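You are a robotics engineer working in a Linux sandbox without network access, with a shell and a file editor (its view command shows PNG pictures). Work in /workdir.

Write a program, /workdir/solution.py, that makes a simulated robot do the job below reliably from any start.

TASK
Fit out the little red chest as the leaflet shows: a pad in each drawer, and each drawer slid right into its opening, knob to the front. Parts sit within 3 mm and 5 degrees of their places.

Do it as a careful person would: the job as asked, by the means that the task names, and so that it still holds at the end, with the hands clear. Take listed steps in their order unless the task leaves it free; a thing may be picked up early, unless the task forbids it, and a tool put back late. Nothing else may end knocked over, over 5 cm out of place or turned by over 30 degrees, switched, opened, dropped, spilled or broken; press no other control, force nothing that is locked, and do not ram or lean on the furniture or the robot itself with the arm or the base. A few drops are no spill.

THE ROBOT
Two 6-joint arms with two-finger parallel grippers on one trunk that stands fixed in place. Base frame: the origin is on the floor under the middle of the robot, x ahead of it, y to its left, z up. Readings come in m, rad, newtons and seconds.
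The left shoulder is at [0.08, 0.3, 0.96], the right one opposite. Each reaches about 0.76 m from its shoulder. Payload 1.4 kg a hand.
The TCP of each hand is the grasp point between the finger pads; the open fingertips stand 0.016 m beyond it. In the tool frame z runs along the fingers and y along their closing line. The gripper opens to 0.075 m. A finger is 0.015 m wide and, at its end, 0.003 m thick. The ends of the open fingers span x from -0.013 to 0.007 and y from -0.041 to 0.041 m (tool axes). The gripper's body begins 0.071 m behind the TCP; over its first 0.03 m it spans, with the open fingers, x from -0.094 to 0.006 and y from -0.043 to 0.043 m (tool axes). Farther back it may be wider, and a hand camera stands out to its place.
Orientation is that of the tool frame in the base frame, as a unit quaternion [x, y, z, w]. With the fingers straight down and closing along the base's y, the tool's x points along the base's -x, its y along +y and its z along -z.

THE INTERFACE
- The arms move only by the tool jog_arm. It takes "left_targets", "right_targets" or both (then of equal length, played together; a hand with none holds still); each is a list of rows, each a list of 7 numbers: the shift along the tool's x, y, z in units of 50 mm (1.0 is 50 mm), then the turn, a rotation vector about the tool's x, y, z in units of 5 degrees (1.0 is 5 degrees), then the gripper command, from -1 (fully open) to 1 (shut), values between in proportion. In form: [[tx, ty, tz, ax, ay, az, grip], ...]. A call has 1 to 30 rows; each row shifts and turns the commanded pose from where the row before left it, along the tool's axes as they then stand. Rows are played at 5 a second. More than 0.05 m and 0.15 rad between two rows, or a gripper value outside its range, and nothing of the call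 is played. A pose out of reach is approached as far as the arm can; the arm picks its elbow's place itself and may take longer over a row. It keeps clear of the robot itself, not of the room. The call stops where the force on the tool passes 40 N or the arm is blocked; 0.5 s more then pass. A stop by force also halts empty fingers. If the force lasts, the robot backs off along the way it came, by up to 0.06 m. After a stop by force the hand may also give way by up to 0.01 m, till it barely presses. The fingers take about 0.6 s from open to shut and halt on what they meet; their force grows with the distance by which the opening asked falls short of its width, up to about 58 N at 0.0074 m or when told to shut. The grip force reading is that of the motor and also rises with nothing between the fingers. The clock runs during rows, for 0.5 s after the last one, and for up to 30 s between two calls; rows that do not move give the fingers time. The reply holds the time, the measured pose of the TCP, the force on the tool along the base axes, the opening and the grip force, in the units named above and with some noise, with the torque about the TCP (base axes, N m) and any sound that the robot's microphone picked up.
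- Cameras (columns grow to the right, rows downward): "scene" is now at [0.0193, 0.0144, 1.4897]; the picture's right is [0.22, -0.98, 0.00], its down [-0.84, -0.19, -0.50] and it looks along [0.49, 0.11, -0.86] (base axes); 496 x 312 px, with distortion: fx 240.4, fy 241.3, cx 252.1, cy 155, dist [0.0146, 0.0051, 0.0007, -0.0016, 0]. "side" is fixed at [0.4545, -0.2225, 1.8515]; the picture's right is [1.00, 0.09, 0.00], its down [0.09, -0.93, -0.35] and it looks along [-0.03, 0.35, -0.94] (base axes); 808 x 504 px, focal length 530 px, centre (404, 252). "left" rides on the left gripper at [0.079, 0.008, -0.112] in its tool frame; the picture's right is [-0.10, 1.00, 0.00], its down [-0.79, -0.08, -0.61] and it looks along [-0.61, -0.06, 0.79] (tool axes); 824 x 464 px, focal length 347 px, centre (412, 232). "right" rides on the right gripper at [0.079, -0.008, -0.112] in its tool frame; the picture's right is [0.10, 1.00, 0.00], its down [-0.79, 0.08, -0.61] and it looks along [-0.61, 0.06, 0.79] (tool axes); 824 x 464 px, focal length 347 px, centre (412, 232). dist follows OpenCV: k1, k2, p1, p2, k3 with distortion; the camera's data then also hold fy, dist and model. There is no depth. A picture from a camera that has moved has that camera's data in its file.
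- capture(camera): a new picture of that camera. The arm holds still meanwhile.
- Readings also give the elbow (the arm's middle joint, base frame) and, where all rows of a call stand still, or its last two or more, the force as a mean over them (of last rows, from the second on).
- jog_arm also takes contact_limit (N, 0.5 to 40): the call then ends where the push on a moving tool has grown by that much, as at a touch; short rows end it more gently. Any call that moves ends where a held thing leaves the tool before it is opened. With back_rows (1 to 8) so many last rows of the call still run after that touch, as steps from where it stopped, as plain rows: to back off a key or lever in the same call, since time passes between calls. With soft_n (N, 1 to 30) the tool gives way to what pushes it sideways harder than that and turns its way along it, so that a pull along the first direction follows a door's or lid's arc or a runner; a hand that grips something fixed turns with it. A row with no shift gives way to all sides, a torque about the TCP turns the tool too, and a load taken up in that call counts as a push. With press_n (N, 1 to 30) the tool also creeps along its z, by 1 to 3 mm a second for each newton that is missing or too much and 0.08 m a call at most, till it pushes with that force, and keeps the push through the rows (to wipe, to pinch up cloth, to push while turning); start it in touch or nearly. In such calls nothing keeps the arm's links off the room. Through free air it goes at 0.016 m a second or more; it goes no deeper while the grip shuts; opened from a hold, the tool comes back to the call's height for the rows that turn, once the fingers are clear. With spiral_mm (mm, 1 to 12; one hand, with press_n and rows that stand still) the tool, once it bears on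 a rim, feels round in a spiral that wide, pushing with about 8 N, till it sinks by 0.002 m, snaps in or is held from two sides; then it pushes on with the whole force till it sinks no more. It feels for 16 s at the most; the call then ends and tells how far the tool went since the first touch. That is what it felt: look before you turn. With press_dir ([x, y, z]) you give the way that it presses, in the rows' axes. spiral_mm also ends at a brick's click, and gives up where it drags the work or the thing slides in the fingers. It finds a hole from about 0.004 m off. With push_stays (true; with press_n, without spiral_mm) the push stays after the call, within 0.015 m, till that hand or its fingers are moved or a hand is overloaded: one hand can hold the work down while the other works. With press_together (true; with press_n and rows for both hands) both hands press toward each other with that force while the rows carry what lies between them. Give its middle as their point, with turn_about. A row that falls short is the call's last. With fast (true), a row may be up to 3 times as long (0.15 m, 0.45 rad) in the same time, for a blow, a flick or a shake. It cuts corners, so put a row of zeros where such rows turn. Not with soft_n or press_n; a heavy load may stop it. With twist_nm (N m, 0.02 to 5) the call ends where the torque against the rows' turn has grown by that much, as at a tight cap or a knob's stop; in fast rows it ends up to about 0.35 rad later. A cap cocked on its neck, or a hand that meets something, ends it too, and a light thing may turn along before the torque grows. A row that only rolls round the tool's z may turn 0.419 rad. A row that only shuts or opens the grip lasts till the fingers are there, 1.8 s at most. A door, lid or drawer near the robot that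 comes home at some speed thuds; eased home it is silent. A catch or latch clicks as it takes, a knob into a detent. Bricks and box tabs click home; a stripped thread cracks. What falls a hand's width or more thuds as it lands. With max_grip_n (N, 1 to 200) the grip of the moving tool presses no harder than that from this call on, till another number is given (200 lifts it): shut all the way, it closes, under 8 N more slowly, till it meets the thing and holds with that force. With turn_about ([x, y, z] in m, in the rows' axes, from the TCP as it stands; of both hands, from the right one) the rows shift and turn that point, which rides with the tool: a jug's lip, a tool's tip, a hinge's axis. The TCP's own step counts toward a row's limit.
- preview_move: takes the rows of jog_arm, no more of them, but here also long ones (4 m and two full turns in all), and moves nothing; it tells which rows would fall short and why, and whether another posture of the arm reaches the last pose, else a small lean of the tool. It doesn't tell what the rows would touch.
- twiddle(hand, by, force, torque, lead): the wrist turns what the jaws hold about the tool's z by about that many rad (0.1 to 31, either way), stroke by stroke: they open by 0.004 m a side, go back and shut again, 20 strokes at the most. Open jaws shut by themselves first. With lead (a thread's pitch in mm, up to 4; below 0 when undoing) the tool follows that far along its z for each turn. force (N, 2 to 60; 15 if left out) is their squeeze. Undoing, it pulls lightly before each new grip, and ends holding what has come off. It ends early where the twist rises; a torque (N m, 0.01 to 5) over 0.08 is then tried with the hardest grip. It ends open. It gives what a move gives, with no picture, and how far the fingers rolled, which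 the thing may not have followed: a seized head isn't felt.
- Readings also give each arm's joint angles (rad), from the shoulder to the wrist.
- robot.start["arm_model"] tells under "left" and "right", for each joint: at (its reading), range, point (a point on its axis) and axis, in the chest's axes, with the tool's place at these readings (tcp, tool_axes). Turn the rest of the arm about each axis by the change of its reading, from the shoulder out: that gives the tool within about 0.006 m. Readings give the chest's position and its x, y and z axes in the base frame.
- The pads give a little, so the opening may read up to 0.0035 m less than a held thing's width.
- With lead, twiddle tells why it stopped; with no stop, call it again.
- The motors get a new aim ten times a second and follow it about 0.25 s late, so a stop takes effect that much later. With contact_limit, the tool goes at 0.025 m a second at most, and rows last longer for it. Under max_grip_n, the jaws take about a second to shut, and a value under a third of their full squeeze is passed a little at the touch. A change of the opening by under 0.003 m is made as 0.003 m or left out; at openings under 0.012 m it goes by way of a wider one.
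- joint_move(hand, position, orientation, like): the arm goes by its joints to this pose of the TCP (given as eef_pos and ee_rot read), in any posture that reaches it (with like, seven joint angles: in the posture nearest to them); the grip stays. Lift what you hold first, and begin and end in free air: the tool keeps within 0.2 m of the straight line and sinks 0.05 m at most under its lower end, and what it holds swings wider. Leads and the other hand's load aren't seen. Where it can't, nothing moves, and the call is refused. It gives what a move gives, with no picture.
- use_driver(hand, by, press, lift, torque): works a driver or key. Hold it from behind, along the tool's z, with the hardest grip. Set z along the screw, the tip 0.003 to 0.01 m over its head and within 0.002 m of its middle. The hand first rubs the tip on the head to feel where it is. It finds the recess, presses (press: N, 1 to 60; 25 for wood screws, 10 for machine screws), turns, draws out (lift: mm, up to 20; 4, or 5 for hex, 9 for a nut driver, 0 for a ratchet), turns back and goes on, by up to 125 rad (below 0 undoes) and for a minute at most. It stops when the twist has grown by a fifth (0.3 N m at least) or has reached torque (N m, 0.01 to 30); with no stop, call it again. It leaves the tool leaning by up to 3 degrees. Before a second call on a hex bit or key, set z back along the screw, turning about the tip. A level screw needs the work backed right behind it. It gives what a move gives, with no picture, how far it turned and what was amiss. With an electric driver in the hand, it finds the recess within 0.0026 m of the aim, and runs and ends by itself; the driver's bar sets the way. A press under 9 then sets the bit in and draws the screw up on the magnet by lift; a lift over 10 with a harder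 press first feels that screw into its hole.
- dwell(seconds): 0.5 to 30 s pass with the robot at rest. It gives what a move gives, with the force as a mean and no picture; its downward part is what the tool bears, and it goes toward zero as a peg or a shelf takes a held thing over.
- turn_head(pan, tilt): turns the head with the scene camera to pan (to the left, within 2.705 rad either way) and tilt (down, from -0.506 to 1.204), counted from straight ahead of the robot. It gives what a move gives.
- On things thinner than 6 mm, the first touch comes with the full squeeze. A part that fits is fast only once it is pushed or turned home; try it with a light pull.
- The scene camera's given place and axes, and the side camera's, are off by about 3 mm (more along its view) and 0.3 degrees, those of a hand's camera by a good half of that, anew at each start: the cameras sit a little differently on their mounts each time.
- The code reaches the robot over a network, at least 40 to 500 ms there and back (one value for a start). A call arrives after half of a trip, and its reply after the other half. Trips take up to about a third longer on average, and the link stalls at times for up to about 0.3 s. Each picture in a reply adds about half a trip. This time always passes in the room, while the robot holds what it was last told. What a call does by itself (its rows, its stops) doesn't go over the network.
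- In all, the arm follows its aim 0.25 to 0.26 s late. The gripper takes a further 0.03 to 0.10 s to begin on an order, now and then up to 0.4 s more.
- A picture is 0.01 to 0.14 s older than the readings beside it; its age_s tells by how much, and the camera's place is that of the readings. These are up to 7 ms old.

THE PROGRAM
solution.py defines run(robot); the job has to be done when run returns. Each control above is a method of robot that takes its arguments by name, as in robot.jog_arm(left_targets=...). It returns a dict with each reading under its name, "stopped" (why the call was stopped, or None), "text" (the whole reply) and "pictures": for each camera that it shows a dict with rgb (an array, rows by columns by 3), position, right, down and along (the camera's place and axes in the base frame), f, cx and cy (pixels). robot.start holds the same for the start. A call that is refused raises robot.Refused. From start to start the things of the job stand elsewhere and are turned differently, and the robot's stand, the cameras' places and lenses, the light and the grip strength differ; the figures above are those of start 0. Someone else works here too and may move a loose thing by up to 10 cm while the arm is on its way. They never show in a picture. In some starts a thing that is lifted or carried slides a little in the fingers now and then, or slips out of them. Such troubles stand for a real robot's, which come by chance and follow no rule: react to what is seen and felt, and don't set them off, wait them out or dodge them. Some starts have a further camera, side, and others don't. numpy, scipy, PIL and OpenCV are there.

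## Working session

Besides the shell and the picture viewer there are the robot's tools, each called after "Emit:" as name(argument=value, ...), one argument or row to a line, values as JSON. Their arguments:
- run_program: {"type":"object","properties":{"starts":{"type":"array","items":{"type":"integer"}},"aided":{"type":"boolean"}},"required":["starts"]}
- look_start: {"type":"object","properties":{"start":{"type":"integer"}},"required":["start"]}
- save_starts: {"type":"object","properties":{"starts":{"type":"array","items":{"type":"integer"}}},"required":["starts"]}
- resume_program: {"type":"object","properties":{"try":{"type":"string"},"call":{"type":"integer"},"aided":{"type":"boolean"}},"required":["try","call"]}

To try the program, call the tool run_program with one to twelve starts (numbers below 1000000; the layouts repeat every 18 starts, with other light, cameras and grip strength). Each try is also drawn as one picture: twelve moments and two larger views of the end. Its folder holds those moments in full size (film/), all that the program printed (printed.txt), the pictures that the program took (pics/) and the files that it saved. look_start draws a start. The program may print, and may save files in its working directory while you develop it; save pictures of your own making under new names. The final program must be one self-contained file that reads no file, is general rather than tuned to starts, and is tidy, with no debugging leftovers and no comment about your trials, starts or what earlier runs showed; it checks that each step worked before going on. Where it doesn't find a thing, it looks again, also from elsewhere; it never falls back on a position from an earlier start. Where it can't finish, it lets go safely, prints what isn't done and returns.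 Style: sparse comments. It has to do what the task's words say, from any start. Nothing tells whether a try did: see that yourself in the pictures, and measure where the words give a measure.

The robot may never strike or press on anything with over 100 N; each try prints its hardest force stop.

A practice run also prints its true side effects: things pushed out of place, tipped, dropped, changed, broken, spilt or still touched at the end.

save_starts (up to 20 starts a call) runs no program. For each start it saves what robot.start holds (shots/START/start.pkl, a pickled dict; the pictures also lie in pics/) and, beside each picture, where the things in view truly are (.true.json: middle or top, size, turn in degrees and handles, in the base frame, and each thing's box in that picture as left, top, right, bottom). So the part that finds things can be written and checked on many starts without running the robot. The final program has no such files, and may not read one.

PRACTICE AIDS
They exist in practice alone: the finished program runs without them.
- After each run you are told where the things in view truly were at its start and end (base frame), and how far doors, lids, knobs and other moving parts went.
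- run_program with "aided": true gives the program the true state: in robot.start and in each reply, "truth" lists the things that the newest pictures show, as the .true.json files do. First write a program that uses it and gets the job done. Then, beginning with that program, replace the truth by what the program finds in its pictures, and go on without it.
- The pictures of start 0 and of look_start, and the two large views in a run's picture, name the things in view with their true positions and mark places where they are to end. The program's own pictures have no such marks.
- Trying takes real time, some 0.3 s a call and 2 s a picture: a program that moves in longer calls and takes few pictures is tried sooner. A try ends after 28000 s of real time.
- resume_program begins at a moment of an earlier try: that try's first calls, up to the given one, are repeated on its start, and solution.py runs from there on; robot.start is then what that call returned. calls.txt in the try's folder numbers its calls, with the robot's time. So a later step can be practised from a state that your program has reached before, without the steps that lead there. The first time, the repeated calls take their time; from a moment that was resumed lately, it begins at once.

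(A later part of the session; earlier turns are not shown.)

```bash
cd /workdir; cat src/a_geometry.py src/b_shapes.py src/c_view.py
```

```text
"""Fits out the drawer chest: a pad into each drawer, each drawer into its opening.

The head camera maps the table. A hand camera measures each part against its known shape just
before it is handled, so that the arm's own errors drop out. The chest is pushed round if its
front can't be reached. Frames of things: origin under the middle, y from front to back, z up.
"""
import functools
import heapq
import itertools

import cv2
import numpy as np
from scipy.spatial.transform import Rotation

TABLE = 0.74
SIDE = {"left": 1.0, "right": -1.0}
UP = np.array([0.0, 0.0, 1.0])


# ---------------------------------------------------------------- poses

def pose(R=np.eye(3), p=(0.0, 0.0, 0.0)):
    T = np.zeros(np.broadcast_shapes(np.shape(R)[:-2], np.shape(p)[:-1]) + (4, 4))
    T[..., :3, :3], T[..., :3, 3], T[..., 3, 3] = R, p, 1
    return T


def shift(x=0.0, y=0.0, z=0.0):
    return pose(p=np.stack(np.broadcast_arrays(x, y, z), -1))


def about(axis, angle):
    T = pose(p=np.zeros(np.shape(angle) + (3,)))
    i, j = (axis + 1) % 3, (axis + 2) % 3
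    T[..., i, i] = T[..., j, j] = np.cos(angle)
    T[..., j, i], T[..., i, j] = np.sin(angle), -np.sin(angle)
    return T


rx, ry, rz = (functools.partial(about, axis) for axis in range(3))


def inv(T):
    R = np.swapaxes(T[..., :3, :3], -1, -2)
    return pose(R, -(R @ T[..., :3, 3:])[..., 0])


def apply(T, points):
    return np.asarray(points) @ np.swapaxes(T[..., :3, :3], -1, -2) + T[..., None, :3, 3]


def rotvec(T):
    return Rotation.from_matrix(T[..., :3, :3]).as_rotvec()


def from_vector(v):
    return pose(Rotation.from_rotvec(v[3:]).as_matrix(), v[:3])


def to_vector(T):
    return np.concatenate([T[..., :3, 3], rotvec(T)], -1)


def on_table(x, y, yaw):
    return shift(x, y, TABLE) @ rz(yaw)


def yaw_of(T):
    return np.arctan2(T[..., 1, 0] - T[..., 0, 1], T[..., 0, 0] + T[..., 1, 1])


def flat(T):
    return on_table(T[0, 3], T[1, 3], yaw_of(T))


def turned(T):
    return T @ rz(np.pi)


def wrap(a):
    return (a + np.pi) % (2 * np.pi) - np.pi


def gap(A, B):
    """Distance and angle between two poses."""
    cos = ((A[..., :3, :3] * B[..., :3, :3]).sum((-1, -2)) - 1) / 2
    return np.linalg.norm(A[..., :3, 3] - B[..., :3, 3], axis=-1), np.arccos(np.clip(cos, -1, 1))


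def grid(*axes):
    return np.stack(np.meshgrid(*axes, indexing="ij"), -1).reshape(-1, len(axes))



# ---------------------------------------------------------------- shapes

# Colours of top and side faces, relative to the grey of the table top.
COLOURS = {
    "red": ((0.94, 0.56, 0.59), (0.36, 0.03, 0.06)), "gold": ((1.5, 1.2, 0.55), (0.62, 0.47, 0.06)),
    "teal": ((0.9, 1.43, 1.33), (0.28, 0.68, 0.58)), "yellow": ((1.6, 1.52, 1.04), (0.79, 0.7, 0.26)),
    "pink": ((1.72, 1.31, 1.46), (0.84, 0.5, 0.58)), "purple": ((1.4, 1.27, 1.58), (0.63, 0.5, 0.68)),
    "cream": ((1.52, 1.45, 1.3), (0.84, 0.77, 0.66)), "black": ((0.32, 0.31, 0.33), (0.09, 0.08, 0.08)),
    "lining": ((1.35, 1.33, 1.33), (1.16, 1.13, 1.1)),
}
DRAWERS = ("teal", "yellow", "pink", "purple")
CELL_X, CELL_Z, CELL_HALF, CELL_HEIGHT = 0.03075, (0.020, 0.0555), 0.02875, 0.0315
FRONT = -0.047


class Shape:
    """A thing made of coloured boxes (colour, x0, x1, y0, y1, z0, z1 in mm)."""

    def __init__(self, half, height, boxes):
        self.half, self.height, self.boxes = np.array(half), height, boxes
        self.colour = np.array([COLOURS[b[0]] for b in boxes])
        limits = np.array([b[1:] for b in boxes]).reshape(-1, 3, 2) / 1000
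        self.lo, self.hi = limits.min(2), limits.max(2)
        points, along = [], []
        for box, lo, hi in zip(boxes, self.lo, self.hi):
            for axis in np.flatnonzero(hi - lo > 0.0135):
                spans = list(zip(lo, hi))
                spans[axis] = np.linspace(lo[axis] + 0.003, hi[axis] - 0.003,
                                          int((hi - lo)[axis] / 0.004))
                points.append(grid(*spans))
                along.append(np.tile(np.eye(3)[axis], (len(points[-1]), 1)))
        edges = np.hstack([np.vstack(points), np.vstack(along)])
        edges = edges[np.unique(np.round(edges / 0.001), axis=0, return_index=True)[1]]
        self.edge, self.edge_along = edges[:, :3], edges[:, 3:]


def chest_shape():
    boxes = [("gold", -60.5, 60.5, -44, 44, 0, 16), ("red", -63.5, 63.5, 43, 47, 16, 91)]
    boxes += [("red", x - 2, x + 2, -47, 47, 16, 91) for x in (-61.5, 0, 61.5)]
    boxes += [("red", -63.5, 63.5, -47, 47, z, z + 4) for z in (16, 51.5, 87)]
    for s in (-1, 1):
        boxes += [("gold", s * 53.8, s * 55.2, -39.2, 39.2, 90, 91.1),
                  ("gold", -55.2, 55.2, s * 37.8, s * 39.2, 90, 91.1)]
    return Shape((0.0635, 0.047), 0.091, boxes)


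def drawer_shape(colour):
    boxes = [("lining", -25, 25, -42, 42, 1, 3), (colour, -28, 28, -45, 45, 0, 1),
             ("gold", -5.5, 5.5, -60, -54, 9.5, 20.5), ("gold", -3, 3, -54, -45, 12, 18)]
    for s in (-1, 1):
        boxes += [(colour, s * 25.1, s * 28, -45, 45, 0, 30),
                  (colour, -28, 28, s * 42.1, s * 45, 0, 30),
                  ("lining", s * 25, s * 25.1, -42, 42, 3, 29.9),
                  ("lining", -25, 25, s * 42, s * 42.1, 3, 29.9)]
    return Shape((0.028, 0.045), 0.030, boxes)


def pad_shape(colour):
    if colour == "black":
        boxes = [(colour, -24.2, 24.2, -39.4, 39.4, 1.6, 20.2), (colour, -22.6, 22.6, -41, 41, 1.6, 20.2),
                 (colour, -22.6, 22.6, -39.4, 39.4, 0, 21.8)]
    else:
        boxes = [(colour, -24.5, 24.5, -40.5, 40.5, 0, 13), (colour, -23.5, 23.5, -41.5, 41.5, 0, 13)]
        boxes += [(colour, -23, 23, y - 8.9, y + 8.9, 13, 20.5) for y in (-31.1, -10.4, 10.4, 31.1)]
    return Shape((0.0245, 0.0415), 0.022, boxes)


SHAPES = {"chest": chest_shape(), **{c: drawer_shape(c) for c in DRAWERS},
          **{c: pad_shape(c) for c in ("black", "cream")}}


def cast(origin, rays, items):
    """Distance and expected colour along rays, for items given as (kind, pose)."""
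    depth = np.full(len(rays), np.inf)
    colour = np.ones((len(rays), 3))
    for kind, T in items:
        shape = SHAPES[kind]
        o = apply(inv(T), origin)[0]
        d = rays @ T[:3, :3] + 1e-12
        a, b = (shape.lo.min(0) - o) / d, (shape.hi.max(0) - o) / d
        near = np.flatnonzero(np.minimum(a, b).max(1) < np.maximum(a, b).min(1))
        d = d[near]
        a, b = (shape.lo - o) / d[:, None], (shape.hi - o) / d[:, None]
        enter = np.minimum(a, b)
        t = enter.max(2)
        t[(t > np.maximum(a, b).min(2)) | (t < 0)] = np.inf
        box = t.argmin(1)
        t = t.min(1)
        hit = np.flatnonzero(t < depth[near])
        axis = enter[hit, box[hit]].argmax(1)
        lit = np.clip(-np.sign(d[hit, axis]) * T[2, axis], 0, 1)[:, None] ** 2
        shade = np.ones(len(hit))
        if kind == "chest":
            p = o + t[hit, None] * d[hit]
            inside = (abs(p[:, 0]) < 0.06) & (abs(p[:, 1]) < 0.0469) & (abs(p[:, 2] - 0.0535) < 0.034)
            shade[inside] = (0.6 + 0.2 * lit[inside, 0]) * np.exp((FRONT - p[inside, 1]) / 0.04)
            lit[inside] = 0
        top, side = shape.colour[box[hit]].transpose(1, 0, 2)
        depth[near[hit]] = t[hit]
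        colour[near[hit]] = (lit * top + (1 - lit) * side) * shade[:, None]
    return depth, colour

# ---------------------------------------------------------------- pictures

# One finger, with y counted outward from its inner face, and the gripper's body (tool frame).
FINGER = np.array([[3, 0, 16], [-9, 0, 16], [3, 2, 16], [-9, 2, 16], [-23, 0, 1], [-54, 0, -43],
                   [-60, 0, -67], [3, 25, -50], [3, 26, -67], [4, 0, -67], [-50, 25, -60]]) / 1000
BODY = grid((-0.094, 0.004), (-0.045, 0.045), (-0.0605, -0.1))
BEAM = grid((-0.05, 0.157), (-0.412, 0.412), (0.8, 0.89))


class View:
    """A picture with its colours taken relative to the table's grey."""

    def __init__(self, picture, camera, solids, spot):
        self.T, self.origin = camera, camera[:3, 3]
        self.f = np.array([picture["f"], picture.get("fy", picture["f"])])
        self.centre = np.array([picture["cx"], picture["cy"]]) - 0.5
        rgb = np.asarray(picture["rgb"])[..., :3].astype(np.float32)
        if picture.get("dist") is not None:
            K = np.array([[self.f[0], 0, self.centre[0]], [0, self.f[1], self.centre[1]], [0, 0, 1]])
            rgb = cv2.undistort(rgb, K, np.asarray(picture["dist"], float))
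        self.size = rgb.shape[:2]
        self.open = self.beside(solids, 2)
        self.rgb = rgb / self.grey(rgb, spot)
        self.maps = {}

    def beside(self, solids, margin=0):
        """Mask of the pixels that none of these convex solids covers."""
        hidden = np.zeros(self.size, np.uint8)
        for points in solids:
            outline = np.round(np.clip(self.project(points), -9999, 9999)).astype(np.int32)
            cv2.fillConvexPoly(hidden, cv2.convexHull(outline), 1)
        return 1 - cv2.dilate(hidden, np.ones((2 * margin + 1,) * 2, np.uint8)).astype(np.float32)

    def project(self, points):
        local = (points - self.origin) @ self.T[:3, :3]
        return local[..., :2] / np.maximum(local[..., 2:], 0.005) * self.f + self.centre

    def rays(self, pixels):
        xy = (pixels - self.centre) / self.f
        return np.concatenate([xy, np.ones_like(xy[..., :1])], -1) @ self.T[:3, :3].T

    @staticmethod
    def sample(image, pixels):
        count = pixels.size // 2
        rows = np.zeros((count // 1000 + 1, 1000, 2), np.float32)
        rows.reshape(-1, 2)[:count] = np.clip(pixels.reshape(-1, 2), -9, 9999)
        values = cv2.remap(image, rows, None, cv2.INTER_LINEAR)
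        return values.reshape((-1,) + image.shape[2:])[:count].reshape(pixels.shape[:-1] + image.shape[2:])

    def grey(self, rgb, spot):
        steps = np.linspace(-0.16, 0.16, 40)
        pixels = self.project(grid(steps + spot[0], steps + spot[1], [TABLE]))
        values = self.sample(rgb, pixels)[self.sample(self.open, pixels) > 0.99] + 1
        if len(values) < 50:
            values = rgb[self.open > 0][::50] + 1
        logs = np.log(values)
        middle = np.median(logs, 0)
        for _ in range(4):
            off = logs - middle
            light = off.mean(1)
            weight = np.exp(-(light / 0.35) ** 2 - ((off - light[:, None]) ** 2).sum(1) / 0.08 ** 2) + 1e-9
            middle = weight @ logs / weight.sum()
        return np.exp(middle).astype(np.float32)

    def likeness(self, colour):
        """Picture of how much each pixel looks like that colour, from 0 to 1."""
        if not self.maps:
            rgb = cv2.GaussianBlur(self.rgb, (0, 0), 0.6)
            light = rgb.mean(2)
            tint = (rgb - light[..., None]) / (light[..., None] + 0.15)
            self.maps["base"] = light, tint, np.linalg.norm(tint, axis=2)
        if colour not in self.maps:
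            light, tint, strength = self.maps["base"]

            def ramp(value, zero, one):
                return np.clip((value - zero) / (one - zero), 0, 1)

            if colour == "table":
                like = ramp(light, 0.35, 0.55) * ramp(light, 1.45, 1.2) * ramp(strength, 0.075, 0.04)
            elif colour == "black":
                like = ramp(light, 0.62, 0.42) * ramp(strength, 0.25, 0.12)
            elif colour == "lining":
                like = ramp(light, 1.0, 1.3) * ramp(strength, 0.16, 0.07)
            else:
                hue = np.mean(COLOURS[colour], 0).astype(np.float32)
                hue -= hue.mean()
                along = tint @ (hue / np.linalg.norm(hue))
                pure = along - 1.3 * np.sqrt(np.maximum(strength ** 2 - along ** 2, 0))
                if colour == "cream":
                    like = ramp(pure, 0.02, 0.07) * ramp(along, 0.36, 0.26) * ramp(light, 0.5, 1.0)
                else:
                    full = {"red": 0.3, "gold": 0.4, "yellow": 0.19, "purple": 0.08}.get(colour, 0.14)
                    like = ramp(pure, 0.15 * full, full)
            self.maps[colour] = like.astype(np.float32)
        return self.maps[colour]


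def tones(rgb):
    light = rgb.mean(-1, keepdims=True) + 0.15
    return np.log(light[..., 0]), (rgb + 0.15 - light) / light


def edge_matches(view, kind, T, others, reach):
    """Samples of the shape's edges, with the shifts (px) at which the picture shows such an edge."""
    shape, items = SHAPES[kind], [(kind, T)] + others
    points = apply(T, shape.edge)
    pixels = view.project(points)
    along = view.project(points + 0.001 * shape.edge_along @ T[:3, :3].T) - pixels
    along /= np.linalg.norm(along, axis=1, keepdims=True) + 1e-9
    normal = along[:, ::-1] * (1, -1)
    beside = pixels[:, None] + np.array([[-1.5], [-0.3], [0.3], [1.5]]) * normal[:, None]
    drawn = cast(view.origin, view.rays(beside).reshape(-1, 3), items)[1].reshape(-1, 4, 3)
    keep = (view.sample(view.open, beside).min(1) > 0.99) & (abs(drawn[:, 1] - drawn[:, 2]).max(1) > 0.06)
    keep &= (abs(drawn[:, 0] - drawn[:, 3]).max(1) > 0.06)
    keep &= cast(view.origin, points - view.origin, items)[0] > 0.998
    points, pixels, normal, along, drawn = (a[keep] for a in (points, pixels, normal, along, drawn))

    steps = np.arange(-reach - 2.25, reach + 2.5, 0.5)
    line = pixels[:, None] + steps[:, None] * normal[:, None]
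    shown = sum(view.sample(view.rgb, line + t * along[:, None]) for t in (-2, -1, 0, 1, 2)) / 5
    slope = np.linalg.norm(shown[:, 3:] + shown[:, 2:-1] - shown[:, 1:-2] - shown[:, :-3], axis=2)
    before, peak, after = slope[:, 1:-3], slope[:, 2:-2], slope[:, 3:-1]
    light, tint = tones(shown)
    wanted_light, wanted_tint = tones(drawn[:, [0, 3]])
    slack = 0.07 + 0.45 * np.linalg.norm(wanted_tint, axis=2).max(1, keepdims=True)
    misfit = 0.0
    for i, part in enumerate((slice(0, -7), slice(7, None))):
        misfit += ((tint[:, part] - wanted_tint[:, i, None]) ** 2).sum(2) / slack ** 2
        misfit += (light[:, part] - wanted_light[:, i, None]) ** 2 / 0.9 ** 2
    rise = light[:, 7:] - light[:, :-7] - np.diff(wanted_light)
    contrast = (peak / np.exp(light[:, 3:-4])) ** 2
    strength = np.exp(-misfit - (rise / 0.9) ** 2) * contrast / (contrast + 0.2 ** 2)
    strength *= (peak > before) & (peak >= after) & (view.sample(view.open, line)[:, 3:-4] > 0.99)
    shifts = steps[3:-4] + 0.25 + 0.25 * (after - before) / np.maximum(2 * peak - before - after, 1e-9)
    best = np.argsort(-strength, axis=1)[:, :2 + reach // 5]
    return points, normal, np.take_along_axis(shifts, best, 1), np.take_along_axis(strength, best, 1)


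ROUGH = (0.008, 0.008, 0.006, 0.04, 0.04, 0.08)
NEAR = (0.003, 0.003, 0.003, 0.025, 0.025, 0.03)
LEVEL = (0.006, 0.006, 0.001, 0.005, 0.005, 0.08)
GUESSES = np.random.default_rng(0).normal(size=(2500, 6)) * np.linspace(0, 1.2, 2500)[:, None]


def fit(view, kind, start, others=(), spread=ROUGH):
    """Pose at which the shape's edges lie on the picture's, the share of them that do, and its scatter.

    spread tells how far off the start may be, along and about the thing's own axes.
    """
    T, middle = start, shift(z=SHAPES[kind].height / 2)
    stiffness = np.diag(1 / np.square(spread))
    scale = view.f[0] / np.linalg.norm(start[:3, 3] - view.origin)
    wide = int(np.clip(2 * scale * max(spread[:3]), 6, 36))
    for reach, guesses, widths in ((wide, GUESSES, (3, 2.2, 1.6, 1.2)), (8, 0.3 * GUESSES[::5], (2, 1.4, 1.0)),
                                   (3, GUESSES[:1], (1.0, 0.7, 0.6))):
        points, normal, shifts, strength = edge_matches(view, kind, T, list(others), reach)
        if len(points) < 15:
            return T, 0.0, np.array(spread)
        frame = T @ middle
        axes, pixels = frame[:3, :3].T, view.project(points)
        moves = list(axes) + [np.cross(a, points - frame[:3, 3]) for a in axes]
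        J = np.stack([((view.project(points + 1e-4 * m) - pixels) * normal).sum(1) for m in moves], 1) / 1e-4
        drift = to_vector(inv(start @ middle) @ frame)

        def votes(changes, width, part=slice(None)):
            misses = (shifts[part] - (changes @ J[part].T)[..., None]).astype(np.float32) / width
            return strength[part] * np.exp(-0.5 * np.minimum(misses ** 2, 50))

        changes = guesses * spread
        changes = changes[np.argsort(-votes(changes, 3.5, slice(0, None, 3)).max(2).sum(1))[:16]]
        for width in np.repeat(widths, 2):
            vote = votes(changes, width)
            total = vote.sum(2)
            target = (vote * shifts).sum(2) / (total + 1e-9)
            weight = total / (total + 0.3) / (0.8 + width) ** 2
            certainty = (J.T * weight[:, None]) @ J + stiffness
            changes = np.linalg.solve(certainty, ((weight * target) @ J - stiffness @ drift)[..., None])[..., 0]
        best = np.argmax(vote.max(2).sum(1) - 0.5 * (((changes + drift) / spread) ** 2).sum(1))
        T = frame @ from_vector(changes[best]) @ inv(middle)
    support = np.mean(total[best] / (total[best] + 0.1))
    return T, support, np.sqrt(np.diag(np.linalg.inv(certainty[best])))


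# ---------------------------------------------------------------- searching a picture

LEAFLET_LEAN = 0.44
LEAFLET_SIZE = (0.42, 0.293)


def box_probes(half, low, high):
    """Points on a box's sides, and just outside its outline, each with the way it must face."""
    sides, outside = [], []
    for axis, s in itertools.product((0, 1), (-1, 1)):
        normal = s * np.eye(3)[axis]
        for t in np.linspace(-0.8, 0.8, 5):
            foot = normal * half[axis] + t * half[1 - axis] * np.eye(3)[1 - axis]
            sides += [np.r_[foot + UP * (low + (high - low) * h), normal] for h in (0.25, 0.75)]
            outside += [np.r_[foot + 0.006 * normal, normal],
                        np.r_[foot + 0.006 * normal + UP * high, -normal]]
    return np.array(sides), np.array(outside)


def upward(points):
    return np.hstack([points, np.tile(UP, (len(points), 1))])


def probes(kind):
    """Groups of (colour, weight, points) that tell whether a thing stands at a place."""
    if kind == "leaflet":
        def board(u, v):
            return upward(apply(rx(np.pi / 2 - LEAFLET_LEAN), grid(u, v, [0.0])))
        red = np.vstack([board(np.linspace(0.09, 0.17, 4), np.linspace(0.04, 0.085, 3)),
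                         board(np.linspace(-0.185, -0.135, 3), np.linspace(0.155, 0.195, 3))])
        white = np.vstack([board(np.linspace(-0.2, 0.2, 12), [0.008]), board([-0.11, 0.06, 0.2], [0.04, 0.08]),
                           board(np.linspace(0.08, 0.2, 4), [0.27])])
        return [("red", 0.5, red), ("red", -0.5, white), ("lining", 0.5, white),
                ("lining", -0.5, upward(grid(np.linspace(-0.2, 0.2, 12), [-0.012], [0.0])))]
    shape = SHAPES[kind]
    (w, d), h = shape.half, shape.height
    sides, outside = box_probes(shape.half, 0.016 * (kind == "chest"), h)
    top = upward(grid(np.linspace(-w, w, 4) * 0.8, np.linspace(-d, d, 6) * 0.85, [h]))
    if kind in DRAWERS:
        rim = upward(np.vstack([grid((0.0015 - w, w - 0.0015), np.linspace(-d, d, 8) * 0.9, [h]),
                                grid(np.linspace(-w, w, 5) * 0.9, (0.0015 - d, d - 0.0015), [h])]))
        inner = top * (0.7, 0.8, 1, 1, 1, 1)
        return [(kind, 1.0, np.vstack([rim, sides])), (kind, -0.6, inner), (kind, -0.5, outside),
                ("table", 0.15, outside), ("lining", 0.2, inner)]
    colour = "red" if kind == "chest" else kind
    return [(colour, 0.75, np.vstack([top, sides])), (colour, -0.6, outside), ("table", 0.35, outside)]


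PROBES = {kind: probes(kind) for kind in (*SHAPES, "leaflet")}


def rate(view, kind, places, visible):
    """How well the picture shows the thing at each place (x, y, yaw)."""
    c, s = np.cos(places[:, 2:]), np.sin(places[:, 2:])
    total = np.zeros(len(places))
    for colour, weight, probe in PROBES[kind]:
        x, y, z, nx, ny, nz = probe.T
        points = np.stack([c * x - s * y + places[:, :1], s * x + c * y + places[:, 1:2], z + TABLE + 0 * c], -1)
        sight = view.origin - points
        facing = (c * nx - s * ny) * sight[..., 0] + (s * nx + c * ny) * sight[..., 1] + nz * sight[..., 2]
        facing = np.clip(3 * facing / np.linalg.norm(sight, axis=-1), 0, 1)
        pixels = view.project(points)
        seen = facing * view.sample(visible, pixels)
        count = np.maximum(seen.sum(1), (0.55 if weight > 0 else 0.2) * facing.sum(1) + 1e-6)
        total += weight * (seen * view.sample(view.likeness(colour), pixels)).sum(1) / count
    return total


def search(view, kind, spots, visible, count):
    """The best places for the thing among the spots (x, y), as (score, pose), best first."""
    colour, _, probe = PROBES[kind][0]
    shown = view.likeness(colour) * visible
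    if kind == "leaflet":
        yaws = np.arange(0, 2 * np.pi, 0.15)
    else:
        ring = np.vstack([grid(*[np.linspace(-0.6, 0.6, 7) * SHAPES[kind].half.max()] * 2, [0.0])])
        around = np.c_[spots, np.full(len(spots), TABLE + SHAPES[kind].height)][:, None] + ring
        spots = spots[view.sample(shown, view.project(around)).mean(1) > (0.04 if kind in DRAWERS else 0.2)]
        yaws = np.arange(0, np.pi, np.pi / 10)
    if not len(spots):
        return []
    places = np.array([(x, y, yaw) for x, y in spots for yaw in yaws])
    scores = np.concatenate([rate(view, kind, part, visible)
                             for part in np.array_split(places, len(places) // 2000 + 1)])
    found = []
    steps = grid(*[(-1, 0, 1)] * 3) * (1, 1, 4 if kind == "leaflet" else 20)
    while len(found) < count and scores.max() > 0.25:
        best = places[scores.argmax()]
        scores[(np.linalg.norm(places[:, :2] - best[:2], axis=1) < 0.03)
               & (abs(np.sin(places[:, 2] - best[2])) < 0.7)] = 0
        for size in (0.005, 0.005, 0.003, 0.002, 0.001):
            rated = rate(view, kind, best + size * steps, visible)
            best = best + size * steps[rated.argmax()]
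        found.append((rated.max(), on_table(*best)))
    return sorted(found, key=lambda f: -f[0])


def knob_lead(view, kind, T, others):
    """How much more the picture speaks for the knob at this pose's front than at its back."""
    def evidence(T):
        points = apply(T, grid((-0.003, 0, 0.003), (-0.0585, -0.0555), (0.0195,)))
        pixels = view.project(points)
        seen = cast(view.origin, points - view.origin, [(kind, T)] + others)[0] > 0.97
        return np.mean(seen * view.sample(view.open, pixels) * (view.sample(view.likeness("gold"), pixels) - 0.2))

    return evidence(T) - evidence(turned(T))


def locate(view, kind, spots, visible, others, spread, count=1):
    """Poses of things of this kind among the spots, as (support, pose, scatter), best first."""
    fits = []
    for score, start in search(view, kind, spots, visible, 2 * count + 2):
        T, support, scatter = fit(view, kind, start, others, spread)
        fits.append((score + support, support, T, scatter))
    found = []
    for total, *result in sorted(fits, key=lambda f: -f[0]):
        if total > 0.85 and all(gap(result[1], other[1])[0] > 0.045 for other in found):
            found.append(result)
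    return found[:count]
```

```bash
cd /workdir; cat src/d_arm.py src/e_world.py dev/lib.py
```

```text
# ---------------------------------------------------------------- arms

UPPER, FORE, FORE_BEND, WRIST, HAND, HAND_OFFSET = 0.264, 0.2522, 0.2403, 0.074, 0.1662, 0.0446
LOW = np.array([-2.58, -1.536, 0.26, -1.536, 0.035, -2.059])
HIGH = np.array([2.58, 2.059, 3.054, 1.536, 3.107, 2.059])
PARK = np.array([-1.15, -0.1, 1.85, 1.3, np.pi / 2, 0.0])
WIDEST, GRIP_N = 0.075, 10
FAST, STEADY, SLOW, CREEP = 0.03, 0.018, 0.008, 0.002


class Trouble(Exception):
    """A step went otherwise than planned; the table has to be looked at anew."""


def tool(yaw, lean, side=0.0):
    """Fingers down with the camera looking along yaw; lean points them that way, side to its left."""
    return rz(yaw) @ rx(side) @ ry(np.pi - lean)


def camera_pose(picture):
    u, _, v = np.linalg.svd(np.c_[picture["right"], picture["down"], picture["along"]])
    return pose(u @ v, picture["position"])


def finger_balls():
    balls = []
    for z in (15, 8, 1, -8, -18, -28, -39, -50):
        far = np.interp(z, (-67, -43, 1, 16), (-60, -54, -23, -9))
        thick = np.interp(z, (-50, -5, 16), (25, 9, 2))
        balls += [(2, 1, z, 1), (2, thick - 1, z, 1), (far + 1, 1, z, 1), (far / 2, 0.8 * thick - 1, z, 1)]
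    return np.array(balls) / 1000


FINGER_BALLS = finger_balls()
HAND_BALLS = np.vstack([grid((-82, -57, -32, -7), (-31, 0, 31), (-78,), (13,)),
                        grid((-44.6,), (0,), (-120, -166), (38,)), grid((30, 55), (0,), (-124,), (14,)),
                        [(80, 0, -114, 22), (90, 0, -128, 22)]]) / 1000


def hand_balls(opening):
    finger = FINGER_BALLS + (0, opening / 2, 0, 0)
    return np.vstack([finger, finger * (1, -1, 1, 1), HAND_BALLS])


def placed(T, balls):
    points = apply(T.astype(np.float32), balls[:, :3].astype(np.float32))
    return np.concatenate([points, np.broadcast_to(balls[:, 3:], points.shape[:-1] + (1,))], -1, dtype=np.float32)


class Arm:
    """An arm in the head camera's map. Its joint offsets are learnt from what its camera sees."""

    def __init__(self, robot, name):
        self.robot, self.name, self.side = robot, name, SIDE[name]
        self.base = np.array([0.06, 0.3 * self.side, 0.96])
        self.offset = np.zeros(9)
        self.doubt = np.diag(np.square([0.01, 0.018, 0.025, 0.045, 0.035, 0.055, 0.005, 0.005, 0.002]))
        self.read(robot.start)
        self.aim, self.heading, self.trim = self.q.copy(), np.zeros(6), np.zeros((2, 6))
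        self.span, self.parked = WIDEST, False
        self.lens = robot.start["pictures"][name]
        self.mount = inv(self.pose) @ camera_pose(self.lens)

    def read(self, reply):
        self.q = np.delete(reply[self.name + "_joint angles"], 2)
        self.opening = reply[self.name + "_opening"]

    def chain(self, q, offset):
        """Poses of the elbow, the wrist and the tool."""
        a, b, c, d, e, f = np.moveaxis(q + offset[:6], -1, 0)
        elbow = shift(*(self.base + offset[6:])) @ rz(-self.side * a) @ shift(0.02) @ ry(b) @ shift(z=UPPER) @ ry(c)
        wrist = elbow @ ry(-FORE_BEND) @ shift(z=FORE) @ ry(FORE_BEND + d)
        hand = wrist @ shift(z=WRIST) @ rx(self.side * (np.pi / 2 - e)) @ rz(-self.side * f)
        return elbow, wrist, hand @ shift(HAND_OFFSET, 0, HAND)

    def forward(self, q):
        return self.chain(q, self.offset)[2]

    @property
    def pose(self):
        return self.forward(self.q)

    def joints(self, T):
        """Joint readings for tool poses, and the slack left to the limits (below 0: out of reach)."""
        x, y, z = np.moveaxis((T @ (-HAND_OFFSET, 0, -HAND, 1))[..., :3] - self.base - self.offset[6:], -1, 0)
        yaw = np.arctan2(y, x)
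        A = rz(-yaw) @ T
        pitch = np.arctan2(A[..., 0, 2], A[..., 2, 2]) % (2 * np.pi)
        side = -np.arcsin(np.clip(A[..., 1, 2], -1, 1))
        roll = np.arctan2(A[..., 1, 0], A[..., 1, 1])
        r, z = np.hypot(x, y) - 0.02 - WRIST * np.sin(pitch), z - WRIST * np.cos(pitch)
        bend = np.arccos(np.clip((r * r + z * z - UPPER ** 2 - FORE ** 2) / (2 * UPPER * FORE), -1, 1))
        lift = np.arctan2(r, z) - np.arctan2(FORE * np.sin(bend), UPPER + FORE * np.cos(bend))
        q = np.stack([-self.side * yaw, lift, bend + FORE_BEND, pitch - lift - bend - FORE_BEND,
                      np.pi / 2 - self.side * side, -self.side * roll], -1) - self.offset[:6]
        slack = np.minimum(q - LOW, HIGH - q).min(-1) - 0.02
        return q, np.minimum(slack, 10 * (UPPER + FORE - 0.002 - np.hypot(r, z)))

    def balls(self, q, opening):
        """Balls (x, y, z, radius) that fill the hand and the forearm."""
        elbow, wrist, hand = self.chain(q, self.offset)
        forearm = grid([0], [0], (0.13, 0.19, FORE), [0.036])
        return np.concatenate([placed(hand, hand_balls(opening)), placed(elbow @ ry(-FORE_BEND), forearm)], -2)

    def friction(self, q, heading):
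        """How far the command has to lead each joint to move it that way."""
        reach = UPPER * np.sin(q[1]) + FORE * np.sin(q[1] + q[2] - FORE_BEND)
        band = np.array([0.0035, 0.002 + 0.024 * max(reach, 0.2), 0.0065, 0.004, 0.0045, 0.004])
        return heading * band + np.where(heading > 0, *self.trim)

    def play(self, aims, free):
        poses = self.chain(np.vstack([self.aim, aims]), np.zeros(9))[2]
        rows = to_vector(inv(poses[:-1]) @ poses[1:]) / np.repeat((0.05, np.radians(5)), 3)
        rows = np.c_[rows, np.full(len(rows), 1 - 2 * self.span / WIDEST)]
        self.parked = False
        for first in range(0, len(rows), 30):
            reply = self.robot.jog_arm(**{self.name + "_targets": rows[first:first + 30].tolist()},
                                       max_grip_n=GRIP_N)
            self.read(reply)
            self.aim = aims[first:first + 30][-1]
            if reply["stopped"] or free and abs(self.aim - self.q).max() > 0.12:
                self.aim = self.q.copy()
                raise Trouble(f"the {self.name} arm was stopped: {reply['stopped']}")

    def follow(self, corners, pace, free=True):
        """Move the joints through these corners, the tool going pace metres a row."""
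        aims, aim, last = [], self.aim, self.q
        asked = np.zeros(6, bool)
        for corner in corners:
            samples = self.forward(np.linspace(last, corner, 9))
            way, angle = gap(samples[:-1], samples[1:])
            count = int(8 * max(way.max() / pace, angle.max() / min(0.1, 8 * pace))) + 1
            moving = abs(corner - last) > 0.0008
            self.heading = np.where(moving, np.sign(corner - last), self.heading)
            asked |= moving
            for q in np.linspace(last, corner, count + 1)[1:]:
                aim = np.where(asked, q + self.friction(q, self.heading), aim)
                aims.append(aim)
            last = corner
        self.play(np.array(aims), free)
        if free:
            miss = np.clip(self.aim - self.q - self.friction(last, self.heading), -0.01, 0.01) * asked
            self.trim = np.clip(self.trim + 0.7 * miss * [self.heading > 0, self.heading < 0], -0.03, 0.03)

    def line(self, poses, pace, free=True):
        """Move the tool straight from pose to pose."""
        path, last = [], self.pose
        for T in poses:
            way, angle = gap(last, T)
            step = to_vector(inv(last) @ T)
            count = int(max(way / max(2 * pace, 0.01), angle / 0.1)) + 1
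            path += [last @ from_vector(step * (i + 1) / count) for i in range(count)]
            last = T
        q, slack = self.joints(np.array(path))
        if slack[-1] < -0.01 or slack.min() < -0.05:
            raise Trouble(f"out of the {self.name} arm's reach")
        self.follow(q, pace, free)

    def settle(self, T, within=0.0008):
        for _ in range(4):
            way, angle = gap(self.pose, T)
            if way < within and angle < 8 * within:
                break
            self.line([T], SLOW)

    def grip(self, span):
        self.span = span
        for _ in range(5):
            before = self.opening
            self.play(np.tile(self.aim, (2, 1)), False)
            if abs(self.opening - span) < 0.001 or abs(self.opening - before) < 0.0005:
                break

    def park(self):
        """End a move to the parking place by its joints, which also sets the command anew."""
        T = self.chain(PARK, np.zeros(9))[2]
        turn = Rotation.from_matrix(T[:3, :3]).as_quat().tolist()
        self.read(self.robot.joint_move(hand=self.name, position=T[:3, 3].tolist(), orientation=turn,
                                        like=np.insert(PARK, 2, 0.0).tolist()))
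        self.aim, self.parked = PARK.copy(), True

    def view(self, picture, T, opening):
        fingers = [(FINGER + (0, opening / 2, 0)) * (1, s, 1) for s in (1, -1)]
        return View(picture, T @ self.mount, [apply(T, solid) for solid in [BODY] + fingers], T[:2, 3])

    def look(self):
        return self.view(self.robot.capture(camera=self.name)["pictures"][self.name], self.pose, self.opening)

    @functools.lru_cache(maxsize=None)
    def window(self, opening):
        """What the fingers leave open of the picture, in the tool's frame."""
        return self.view(self.lens, pose(), opening)

    def learn(self, seen, mapped, scatter):
        """Correct the joint offsets by a thing that stands on the table; returns its pose after that."""
        def place(offset):
            T = self.chain(self.q, offset)[2] @ relative
            return np.r_[T[:3, 3] - mapped[:3, 3], rotvec(T @ inv(mapped))]

        relative = inv(self.pose) @ seen
        miss = place(self.offset)
        H = np.stack([place(self.offset + 1e-4 * step) - miss for step in np.eye(9)], 1) / 1e-4
        noise = np.hypot((0.003, 0.003, 0.001, 0.006, 0.006, 0.03), 1.5 * scatter)
        if np.hypot(*miss[:2]) > 0.025 or abs(miss[5]) > 0.2:
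            noise[[0, 1, 5]] = 1.0
        self.doubt += np.diag([0.002 ** 2] * 6 + [0.0005 ** 2] * 3)
        gain = self.doubt @ H.T @ np.linalg.inv(H @ self.doubt @ H.T + np.diag(noise ** 2))
        self.offset, self.doubt = self.offset - gain @ miss, self.doubt - gain @ H @ self.doubt
        return self.pose @ relative


# ---------------------------------------------------------------- the table and what is on it

STEP = 0.01
GROUND = grid(np.arange(80) * STEP + 0.1, np.arange(160) * STEP - 0.8)
WITHIN_REACH = np.hypot(GROUND[:, 0] - 0.06, abs(GROUND[:, 1]) - 0.3) < 0.85
IN_DRAWER = shift(z=0.003)


def corners(kind, T, margin=0.0):
    if kind == "leaflet":
        w, h = LEAFLET_SIZE
        board = apply(rx(np.pi / 2 - LEAFLET_LEAN), grid((-w / 2, w / 2), (0, h), [0.0]))
        return apply(T, np.vstack([board, grid((-w / 2, w / 2), [0.193], [0.0])]))
    return apply(T, grid(*zip(SHAPES[kind].lo.min(0) - margin, SHAPES[kind].hi.max(0) + margin)))


@functools.lru_cache(maxsize=None)
def outline(kind):
    """Small balls round a thing's sides."""
    (w, d), h = SHAPES[kind].half - 0.003, SHAPES[kind].height - 0.003
    heights = np.linspace(0.003, h, 4 if kind == "chest" else 2)
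    balls = [grid((-w, w), np.linspace(-d, d, 7), heights, [0.003]),
             grid(np.linspace(-w, w, int(w / 0.007))[1:-1], (-d, d), heights, [0.003])]
    return np.vstack(balls + [[(0, -0.054, 0.015, 0.007)]] * (kind in DRAWERS))


def box_distance(balls, T, half):
    """Least distance of each row of balls from a box."""
    top = T[2, 3] + abs(T[2, :3]) @ half
    low = (balls[..., 2] - balls[..., 3]).reshape(-1, balls.shape[-2]).min(0) < top + 0.04
    balls = balls[..., low, :]
    out = abs((balls[..., :3] - T[:3, 3].astype(np.float32)) @ T[:3, :3].astype(np.float32)) - np.float32(half)
    x, y, z = np.moveaxis(np.maximum(out, 0), -1, 0)
    return (np.sqrt(x * x + y * y + z * z) - balls[..., 3]).min(-1, initial=0.04)


class Thing:
    def __init__(self, kind, T):
        self.kind, self.T, self.inside = kind, T, []

    def items(self):
        return [(self.kind, self.T)] + [(kind, self.T @ T) for kind, T in self.inside]

    def distance(self, balls):
        found = []
        for i, (kind, T) in enumerate(self.items()):
            shape = SHAPES[kind]
            if i == 0:
                found.append(box_distance(balls, T @ shift(z=shape.height / 2), np.r_[shape.half, shape.height / 2]))
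            if kind in DRAWERS:
                found.append(box_distance(balls, T @ shift(0, -0.0525, 0.015), np.array([0.006, 0.0075, 0.006])))
        return np.min(found, 0)


class World:
    """Where the leaflet, the chest and the loose parts are, and where the table top is bare."""

    def __init__(self):
        self.leaflet = self.chest = self.ground = None
        self.parts = []

    def things(self):
        return [self.chest] * (self.chest is not None) + self.parts

    def items(self, *but):
        return [item for thing in self.things() if thing not in but for item in thing.items()]

    def spots(self):
        keep = WITHIN_REACH.copy()
        if self.leaflet is not None:
            local = apply(inv(self.leaflet), np.c_[GROUND, np.zeros(len(GROUND))])
            keep &= (local[:, 1] < -0.015) | (abs(local[:, 0]) > 0.225)
        if self.ground is not None:
            keep &= cv2.dilate(self.ground, np.ones((15, 15), np.uint8)).ravel() > 0
        return GROUND[keep]

    def map_ground(self, view):
        """Find how far each spot lies inside the bare table top; the job's things count as bare."""
        light, tint = tones(cv2.GaussianBlur(view.rgb, (0, 0), 0.7))
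        bare = (np.linalg.norm(tint, axis=2) < 0.035) & (light > -0.55) & (light < 0.4)
        bare = np.maximum(bare * view.open, 1 - view.beside([corners(*item, 0.008) for item in self.items()], 2))
        bare = view.sample(bare, view.project(np.c_[GROUND, np.full(len(GROUND), TABLE)])) > 0.7
        bare = bare.reshape(80, 160).astype(np.uint8)
        cells = np.round((np.vstack([corners(*item) for item in self.items()])[:, :2] - GROUND[0]) / STEP)
        known = cv2.fillConvexPoly(np.zeros_like(bare), cv2.convexHull(cells[:, ::-1].astype(np.int32)), 1)
        bare = cv2.morphologyEx(bare | known, cv2.MORPH_OPEN, np.ones((5, 5), np.uint8)) | known
        labels = cv2.connectedComponents(bare, connectivity=4)[1]
        bare = (labels == labels[known > 0][0]) & (cv2.distanceTransform(1 - known, cv2.DIST_L2, 5) * STEP < 0.14)
        self.ground = np.maximum(cv2.distanceTransform(bare.astype(np.uint8), cv2.DIST_L2, 5) * STEP, 0.03 * known)
        self.ground = self.ground.astype(np.float32)

    def footing(self, kind, places):
        """How far inside the bare table top a thing would stand at these places."""
        cells = (corners(kind, places)[..., :2] - GROUND[0]) / STEP
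        return View.sample(self.ground, cells[..., ::-1]).min(-1)

    def room(self, balls):
        """Distance of each row of balls from the robot's beam and from the leaflet."""
        found = box_distance(balls, shift(0.05, 0, 0.85), np.array([0.115, 0.42, 0.05]))
        if self.leaflet is not None:
            board = self.leaflet @ rx(np.pi / 2 - LEAFLET_LEAN) @ shift(0, LEAFLET_SIZE[1] / 2, -0.04)
            found = np.minimum(found, box_distance(balls, board, np.r_[np.divide(LEAFLET_SIZE, 2), 0.04] + 0.008))
        return found

    def clearance(self, balls, *but):
        return np.min([self.room(balls)] + [thing.distance(balls) for thing in self.things() if thing not in but], 0)
import glob,pickle,os,sys,time
_src=''.join(open(f).read() for f in sorted(glob.glob('/workdir/src/[a-z]_*.py')))
_fn=f'/tmp/_all{os.getuid()}.py'
try:
    if not os.path.exists(_fn) or open(_fn).read()!=_src: open(_fn,'w').write(_src)
except OSError: pass
exec(compile(_src,_fn,'exec'))
np.set_printoptions(precision=2,suppress=True,linewidth=180)
cam_pose=camera_pose
def tcp(r,h): return pose(Rotation.from_quat(r[h+'_ee_rot']).as_matrix(),r[h+'_eef_pos'])
def own(T,opening):
    return [apply(T,BODY)]+[apply(T,(FINGER+(0,opening/2,0))*(1,s,1)) for s in (1,-1)]
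def truth_pose(t):
    T=on_table(*t['centre'][:2],np.radians(t['yaw']))
    return T@shift(y=0.0075) if t['name']=='card drawer' else T@shift(y=-0.0965) if t['name']=='leaflet' else T
def vec(T):
    v=to_vector(T); return ' '.join('%.1f'%x for x in v[:3]*1000)+' / '+' '.join('%.1f'%x for x in np.degrees(v[3:]))
def draw(view,items,k=1,gamma=0.7):
    im=(np.clip(view.rgb*0.5,0,1)**gamma*255).astype(np.uint8)[...,::-1].copy()
    im=cv2.resize(im,None,fx=k,fy=k,interpolation=cv2.INTER_CUBIC)
    for kind,T in items:
        P=apply(T,SHAPES[kind].edge); P=P[cast(view.origin,P-view.origin,items)[0]>0.998]; U=view.project(P); U=U[view.sample(view.open,U)>.5]
        for u in U: cv2.circle(im,tuple(np.round((u+.5)*k-.5).astype(int).clip(-9999,9999).tolist()),1 if k>2 else 0,(0,255,0),-1)
    return im
```

View /workdir/start0/pics/000_side.png

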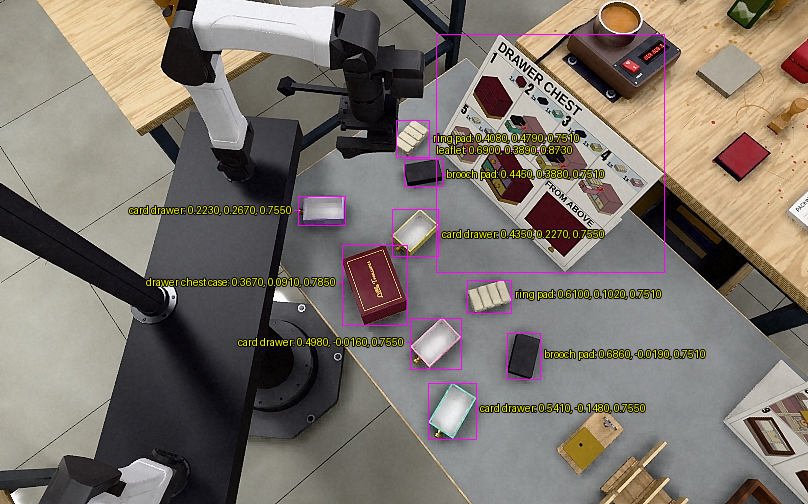

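```bash
cd /workdir; cat dev/layouts.py dev/t_scene.py dev/mot.py; ls runs/007_start13 runs/007_start13/pics | head -60; ls shots/13
```

```text
from lib import *
K=pickle.load(open('kinds.pkl','rb'))
S=400
def px(p): return np.round(np.stack([(0.62-p[...,1])*S,(0.95-p[...,0])*S],-1)).astype(np.int32)
ims=[]
for s in range(18):
    im=np.full((int(0.9*S),int(1.24*S),3),150,np.uint8)
    for y in (0.3,-0.3):
        for r in (0.51,0.63): cv2.circle(im,tuple(px(np.array([0.06,y])).tolist()),int(r*S),(110,110,110),1)
    cv2.rectangle(im,tuple(px(np.array([0.16,0.45])).tolist()),tuple(px(np.array([0.0,-0.45])).tolist()),(60,60,60),-1)
    seen={}
    for f in sorted(glob.glob(f'../runs/00[67]_start{s}/shot*.pkl'))+[f'../shots/{s}/start.pkl']:
        d=pickle.load(open(f,'rb'))
        for t in d.get('truth') or []:
            if t['name'] not in ('card drawer','ring pad','brooch pad','drawer chest case'): seen[(t['name'],tuple(t['centre']))]=t
    for t in seen.values():
        T=on_table(*t['centre'][:2],np.radians(t['yaw'])); w,dd=np.array(t['size'][:2])/2
        cv2.polylines(im,[px(apply(T,[[-w,-dd,0],[w,-dd,0],[w,dd,0],[-w,dd,0]]))],True,(255,255,255) if t['name']=='leaflet' else (0,90,160),1)
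    for k,T in K[s]:
        w,dd=SHAPES[k].half; c=tuple((np.array(COLOURS.get(k,COLOURS['red'])[0])[::-1]*140).clip(0,255).tolist())
        cv2.fillConvexPoly(im,px(apply(T,[[-w,-dd,0],[w,-dd,0],[w,dd,0],[-w,dd,0]])),c)
        if k in DRAWERS: cv2.circle(im,tuple(px(apply(T,[0,-0.055,0])).tolist()),3,(0,120,200),-1)
        if k=='chest': cv2.polylines(im,[px(apply(T,[[-w,-dd,0],[-w,-dd-.13,0],[w,-dd-.13,0],[w,-dd,0]]))],False,(0,0,200),1)
    cv2.putText(im,str(s),(5,20),0,0.7,(0,0,0),2); im[-1]=0; im[:,-1]=0; ims.append(im)
ims+= [ims[0]*0]*2
cv2.imwrite('a.png',np.vstack([np.hstack(ims[i:i+4]) for i in range(0,20,4)]))
from lib import *
K=pickle.load(open('kinds.pkl','rb'))
for s in range(18):
    d=pickle.load(open(glob.glob(f'../runs/00[67]_start{s}/shot01.pkl')[0],'rb'))
    t0=time.time(); v=View(d['pic'],cam_pose(d['pic']),[BEAM],(0.45,0))
    L=find_leaflet(v)[0]; solids=[corners('leaflet',L)]; items=[];o=''
    loc=apply(inv(L),np.c_[GROUND,0*GROUND[:,0]]); spots=GROUND[WITHIN_REACH&((loc[:,1]<-0.03)|(abs(loc[:,0])>0.24))]
    for kind,n in (('chest',1),('teal',1),('pink',1),('yellow',1),('purple',1),('black',2),('cream',2)):
        vis=v.open*v.beside(solids*(kind!='chest')); R=locate(v,kind,spots,vis,items,LEVEL,n+1)
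        for i,(sup,T,sd,tot) in enumerate(R):
            if i<n:
                kl=0
                if kind in DRAWERS:
                    kl=knob_lead(v,kind,T,items)
                    if kl<0: T=turned(T)
                items.append((kind,T)); nm,G=min([x for x in K[s] if x[0]==kind],key=lambda x:gap(x[1],T)[0]); e=np.degrees(wrap(yaw_of(T)-yaw_of(G)))
                if kind not in DRAWERS: e=(e+90)%180-90
                o+=f' {kind[:2]} {sup*100:.0f},{tot*100:.0f} {gap(G,T)[0]*1000:.0f}/{e:.0f}'+(f'k{abs(kl)*10:.0f}' if kl else ''); solids.append(corners(kind,T))
            else: o+=f'({sup*100:.0f},{tot*100:.0f})'
    print(s,'%.0fs'%(time.time()-t0),o)
import numpy as np, time, pickle
from kin import *
np.set_printoptions(precision=4,suppress=True,linewidth=160)
def meas(r,h): return pose(Rot.from_quat(r[h+'_ee_rot']).as_matrix(),r[h+'_eef_pos'])
def rows(A,B,grip,step=0.03,ang=0.12):
    d=B[:3,3]-A[:3,3]; w=rotvec(A[:3,:3].T@B[:3,:3])
    n=int(max(1,np.ceil(np.linalg.norm(d)/step),np.ceil(np.linalg.norm(w)/ang)))
    out=[];R=A[:3,:3]
    for i in range(n):
        out.append([*(R.T@d/n/0.05),*(np.degrees(w/n)/5),grip]); R=R@rot(w/n)
    return np.array(out).tolist()
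class Bot:
    def __init__(s,robot):
        s.robot=robot; s.r=robot.start; s.g={'left':-1,'right':-1}; s.n=0
        s.cmd={h:meas(s.r,h) for h in s.g}
    def at(s,h): return meas(s.r,h)
    def go(s,h,T,g=None,step=0.03,ang=0.12,frm=None,quiet=False,**k):
        if g is not None: s.g[h]=g
        R=rows(s.cmd[h] if frm is None else frm,T,s.g[h],step,ang)
        for i in range(0,len(R),30):
            s.r=s.robot.jog_arm(**{h+'_targets':R[i:i+30]},**k)
        s.cmd[h]=T; M=s.at(h)
        if not quiet: print(h,s.r['clock'],'at',M[:3,3],'err',np.round((M[:3,3]-T[:3,3])*1000,1),np.round(np.degrees(rotvec(M[:3,:3]@T[:3,:3].T)),1),s.r['stopped'],s.r[h+'_force'],s.r[h+'_opening'],s.r[h+'_finger_force'])
        if s.r['stopped']: s.cmd[h]=M
    def shot(s,cam,tag=''):
        c=s.robot.capture(camera=cam); s.n+=1
        pickle.dump({'pic':c['pictures'][cam],'truth':c.get('truth'),'r':{k:v for k,v in s.r.items() if k not in('pictures',)},'cam':cam},open(f'shot{s.n:02d}{tag}.pkl','wb'))
        return c
    def truth(s,name,cam='scene'):
        c=s.robot.capture(camera=cam)
        o=[(t['centre'],t['yaw'],t['tilt']) for t in c['truth'] if name in t['name']]; print('   truth',name,o); return o
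    def park(s,h):
        y=SIGN[h]
        s.go(h,pose(tool(0.9*y),[0.24,0.52*y,1.02]))
def look_pose(hand,eye,target,up=(0,0,1)):
    C=CAM[hand]; z=np.array(target,float)-eye; z/=np.linalg.norm(z); x=np.cross(up,z); x/=np.linalg.norm(x)
    return pose(np.c_[x,np.cross(z,x),z],eye)@inv(C)
CAM={}
def cams(st):
    for h in SIGN:
        p=st['pictures'][h]; CAM[h]=inv(meas(st,h))@pose(np.c_[p['right'],p['down'],p['along']],p['position'])
def chk(h,T):
    q=ik(h,T); 
    if q is None or (q<LOW).any() or (q>HIGH).any(): print('UNREACHABLE',h,T[:3,3],q)
    return T
def ok(h,T,m=0.05):
    q=ik(h,T); return q is not None and (q>LOW+m).all() and (q<HIGH-m).all() and q[2]>0.45
def jgo(b,h,q1,g=None):
    if g is not None: b.g[h]=g
    q0=ik(h,b.cmd[h])
    for n in range(1,200):
        P=[fk(h,q0+(q1-q0)*i/n) for i in range(n+1)]
        D=[inv(A)@B for A,B in zip(P,P[1:])]
        if max(np.linalg.norm(d[:3,3]) for d in D)<0.045 and max(np.linalg.norm(rotvec(d[:3,:3])) for d in D)<0.14: break
    R=[[*(d[:3,3]/0.05),*(np.degrees(rotvec(d[:3,:3]))/5),b.g[h]] for d in D]; R=np.array(R).tolist()
    for i in range(0,len(R),30): b.r=b.robot.jog_arm(**{h+'_targets':R[i:i+30]})
    b.cmd[h]=P[-1]; M=b.at(h)
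PARK=np.array([-1.15,-0.1,1.85,1.3,np.pi/2,0])
runs/007_start13:
calls.txt
film
film.png
pics
printed.txt
shot01.pkl
shot02_chest.pkl
shot03_brooch.pkl
shot04_card.pkl
shot05_ring.pkl
shot06_card.pkl
shot07_chest.pkl
shot08_card.pkl
shot09_brooch.pkl
shot10_card.pkl
shot11_ring.pkl
solution.py

runs/007_start13/pics:
000_left.json
000_left.png
000_right.json
000_right.png
000_scene.json
000_scene.png
000_side.json
000_side.png
005_scene.json
005_scene.png
008_left.json
008_left.png
013_left.json
013_left.png
018_left.json
018_left.png
022_left.json
022_left.png
027_left.json
027_left.png
034_right.json
034_right.png
039_right.json
039_right.png
043_right.json
043_right.png
048_right.json
048_right.png
053_right.json
053_right.png
pics
start.pkl
```

```bash
cd /workdir/dev; sed -i 's/apply(T,\[0,-0.055,0\]))/apply(T,[0,-0.055,0])[0])/' layouts.py; python layouts.py && echo ok
```

```text
ok
```

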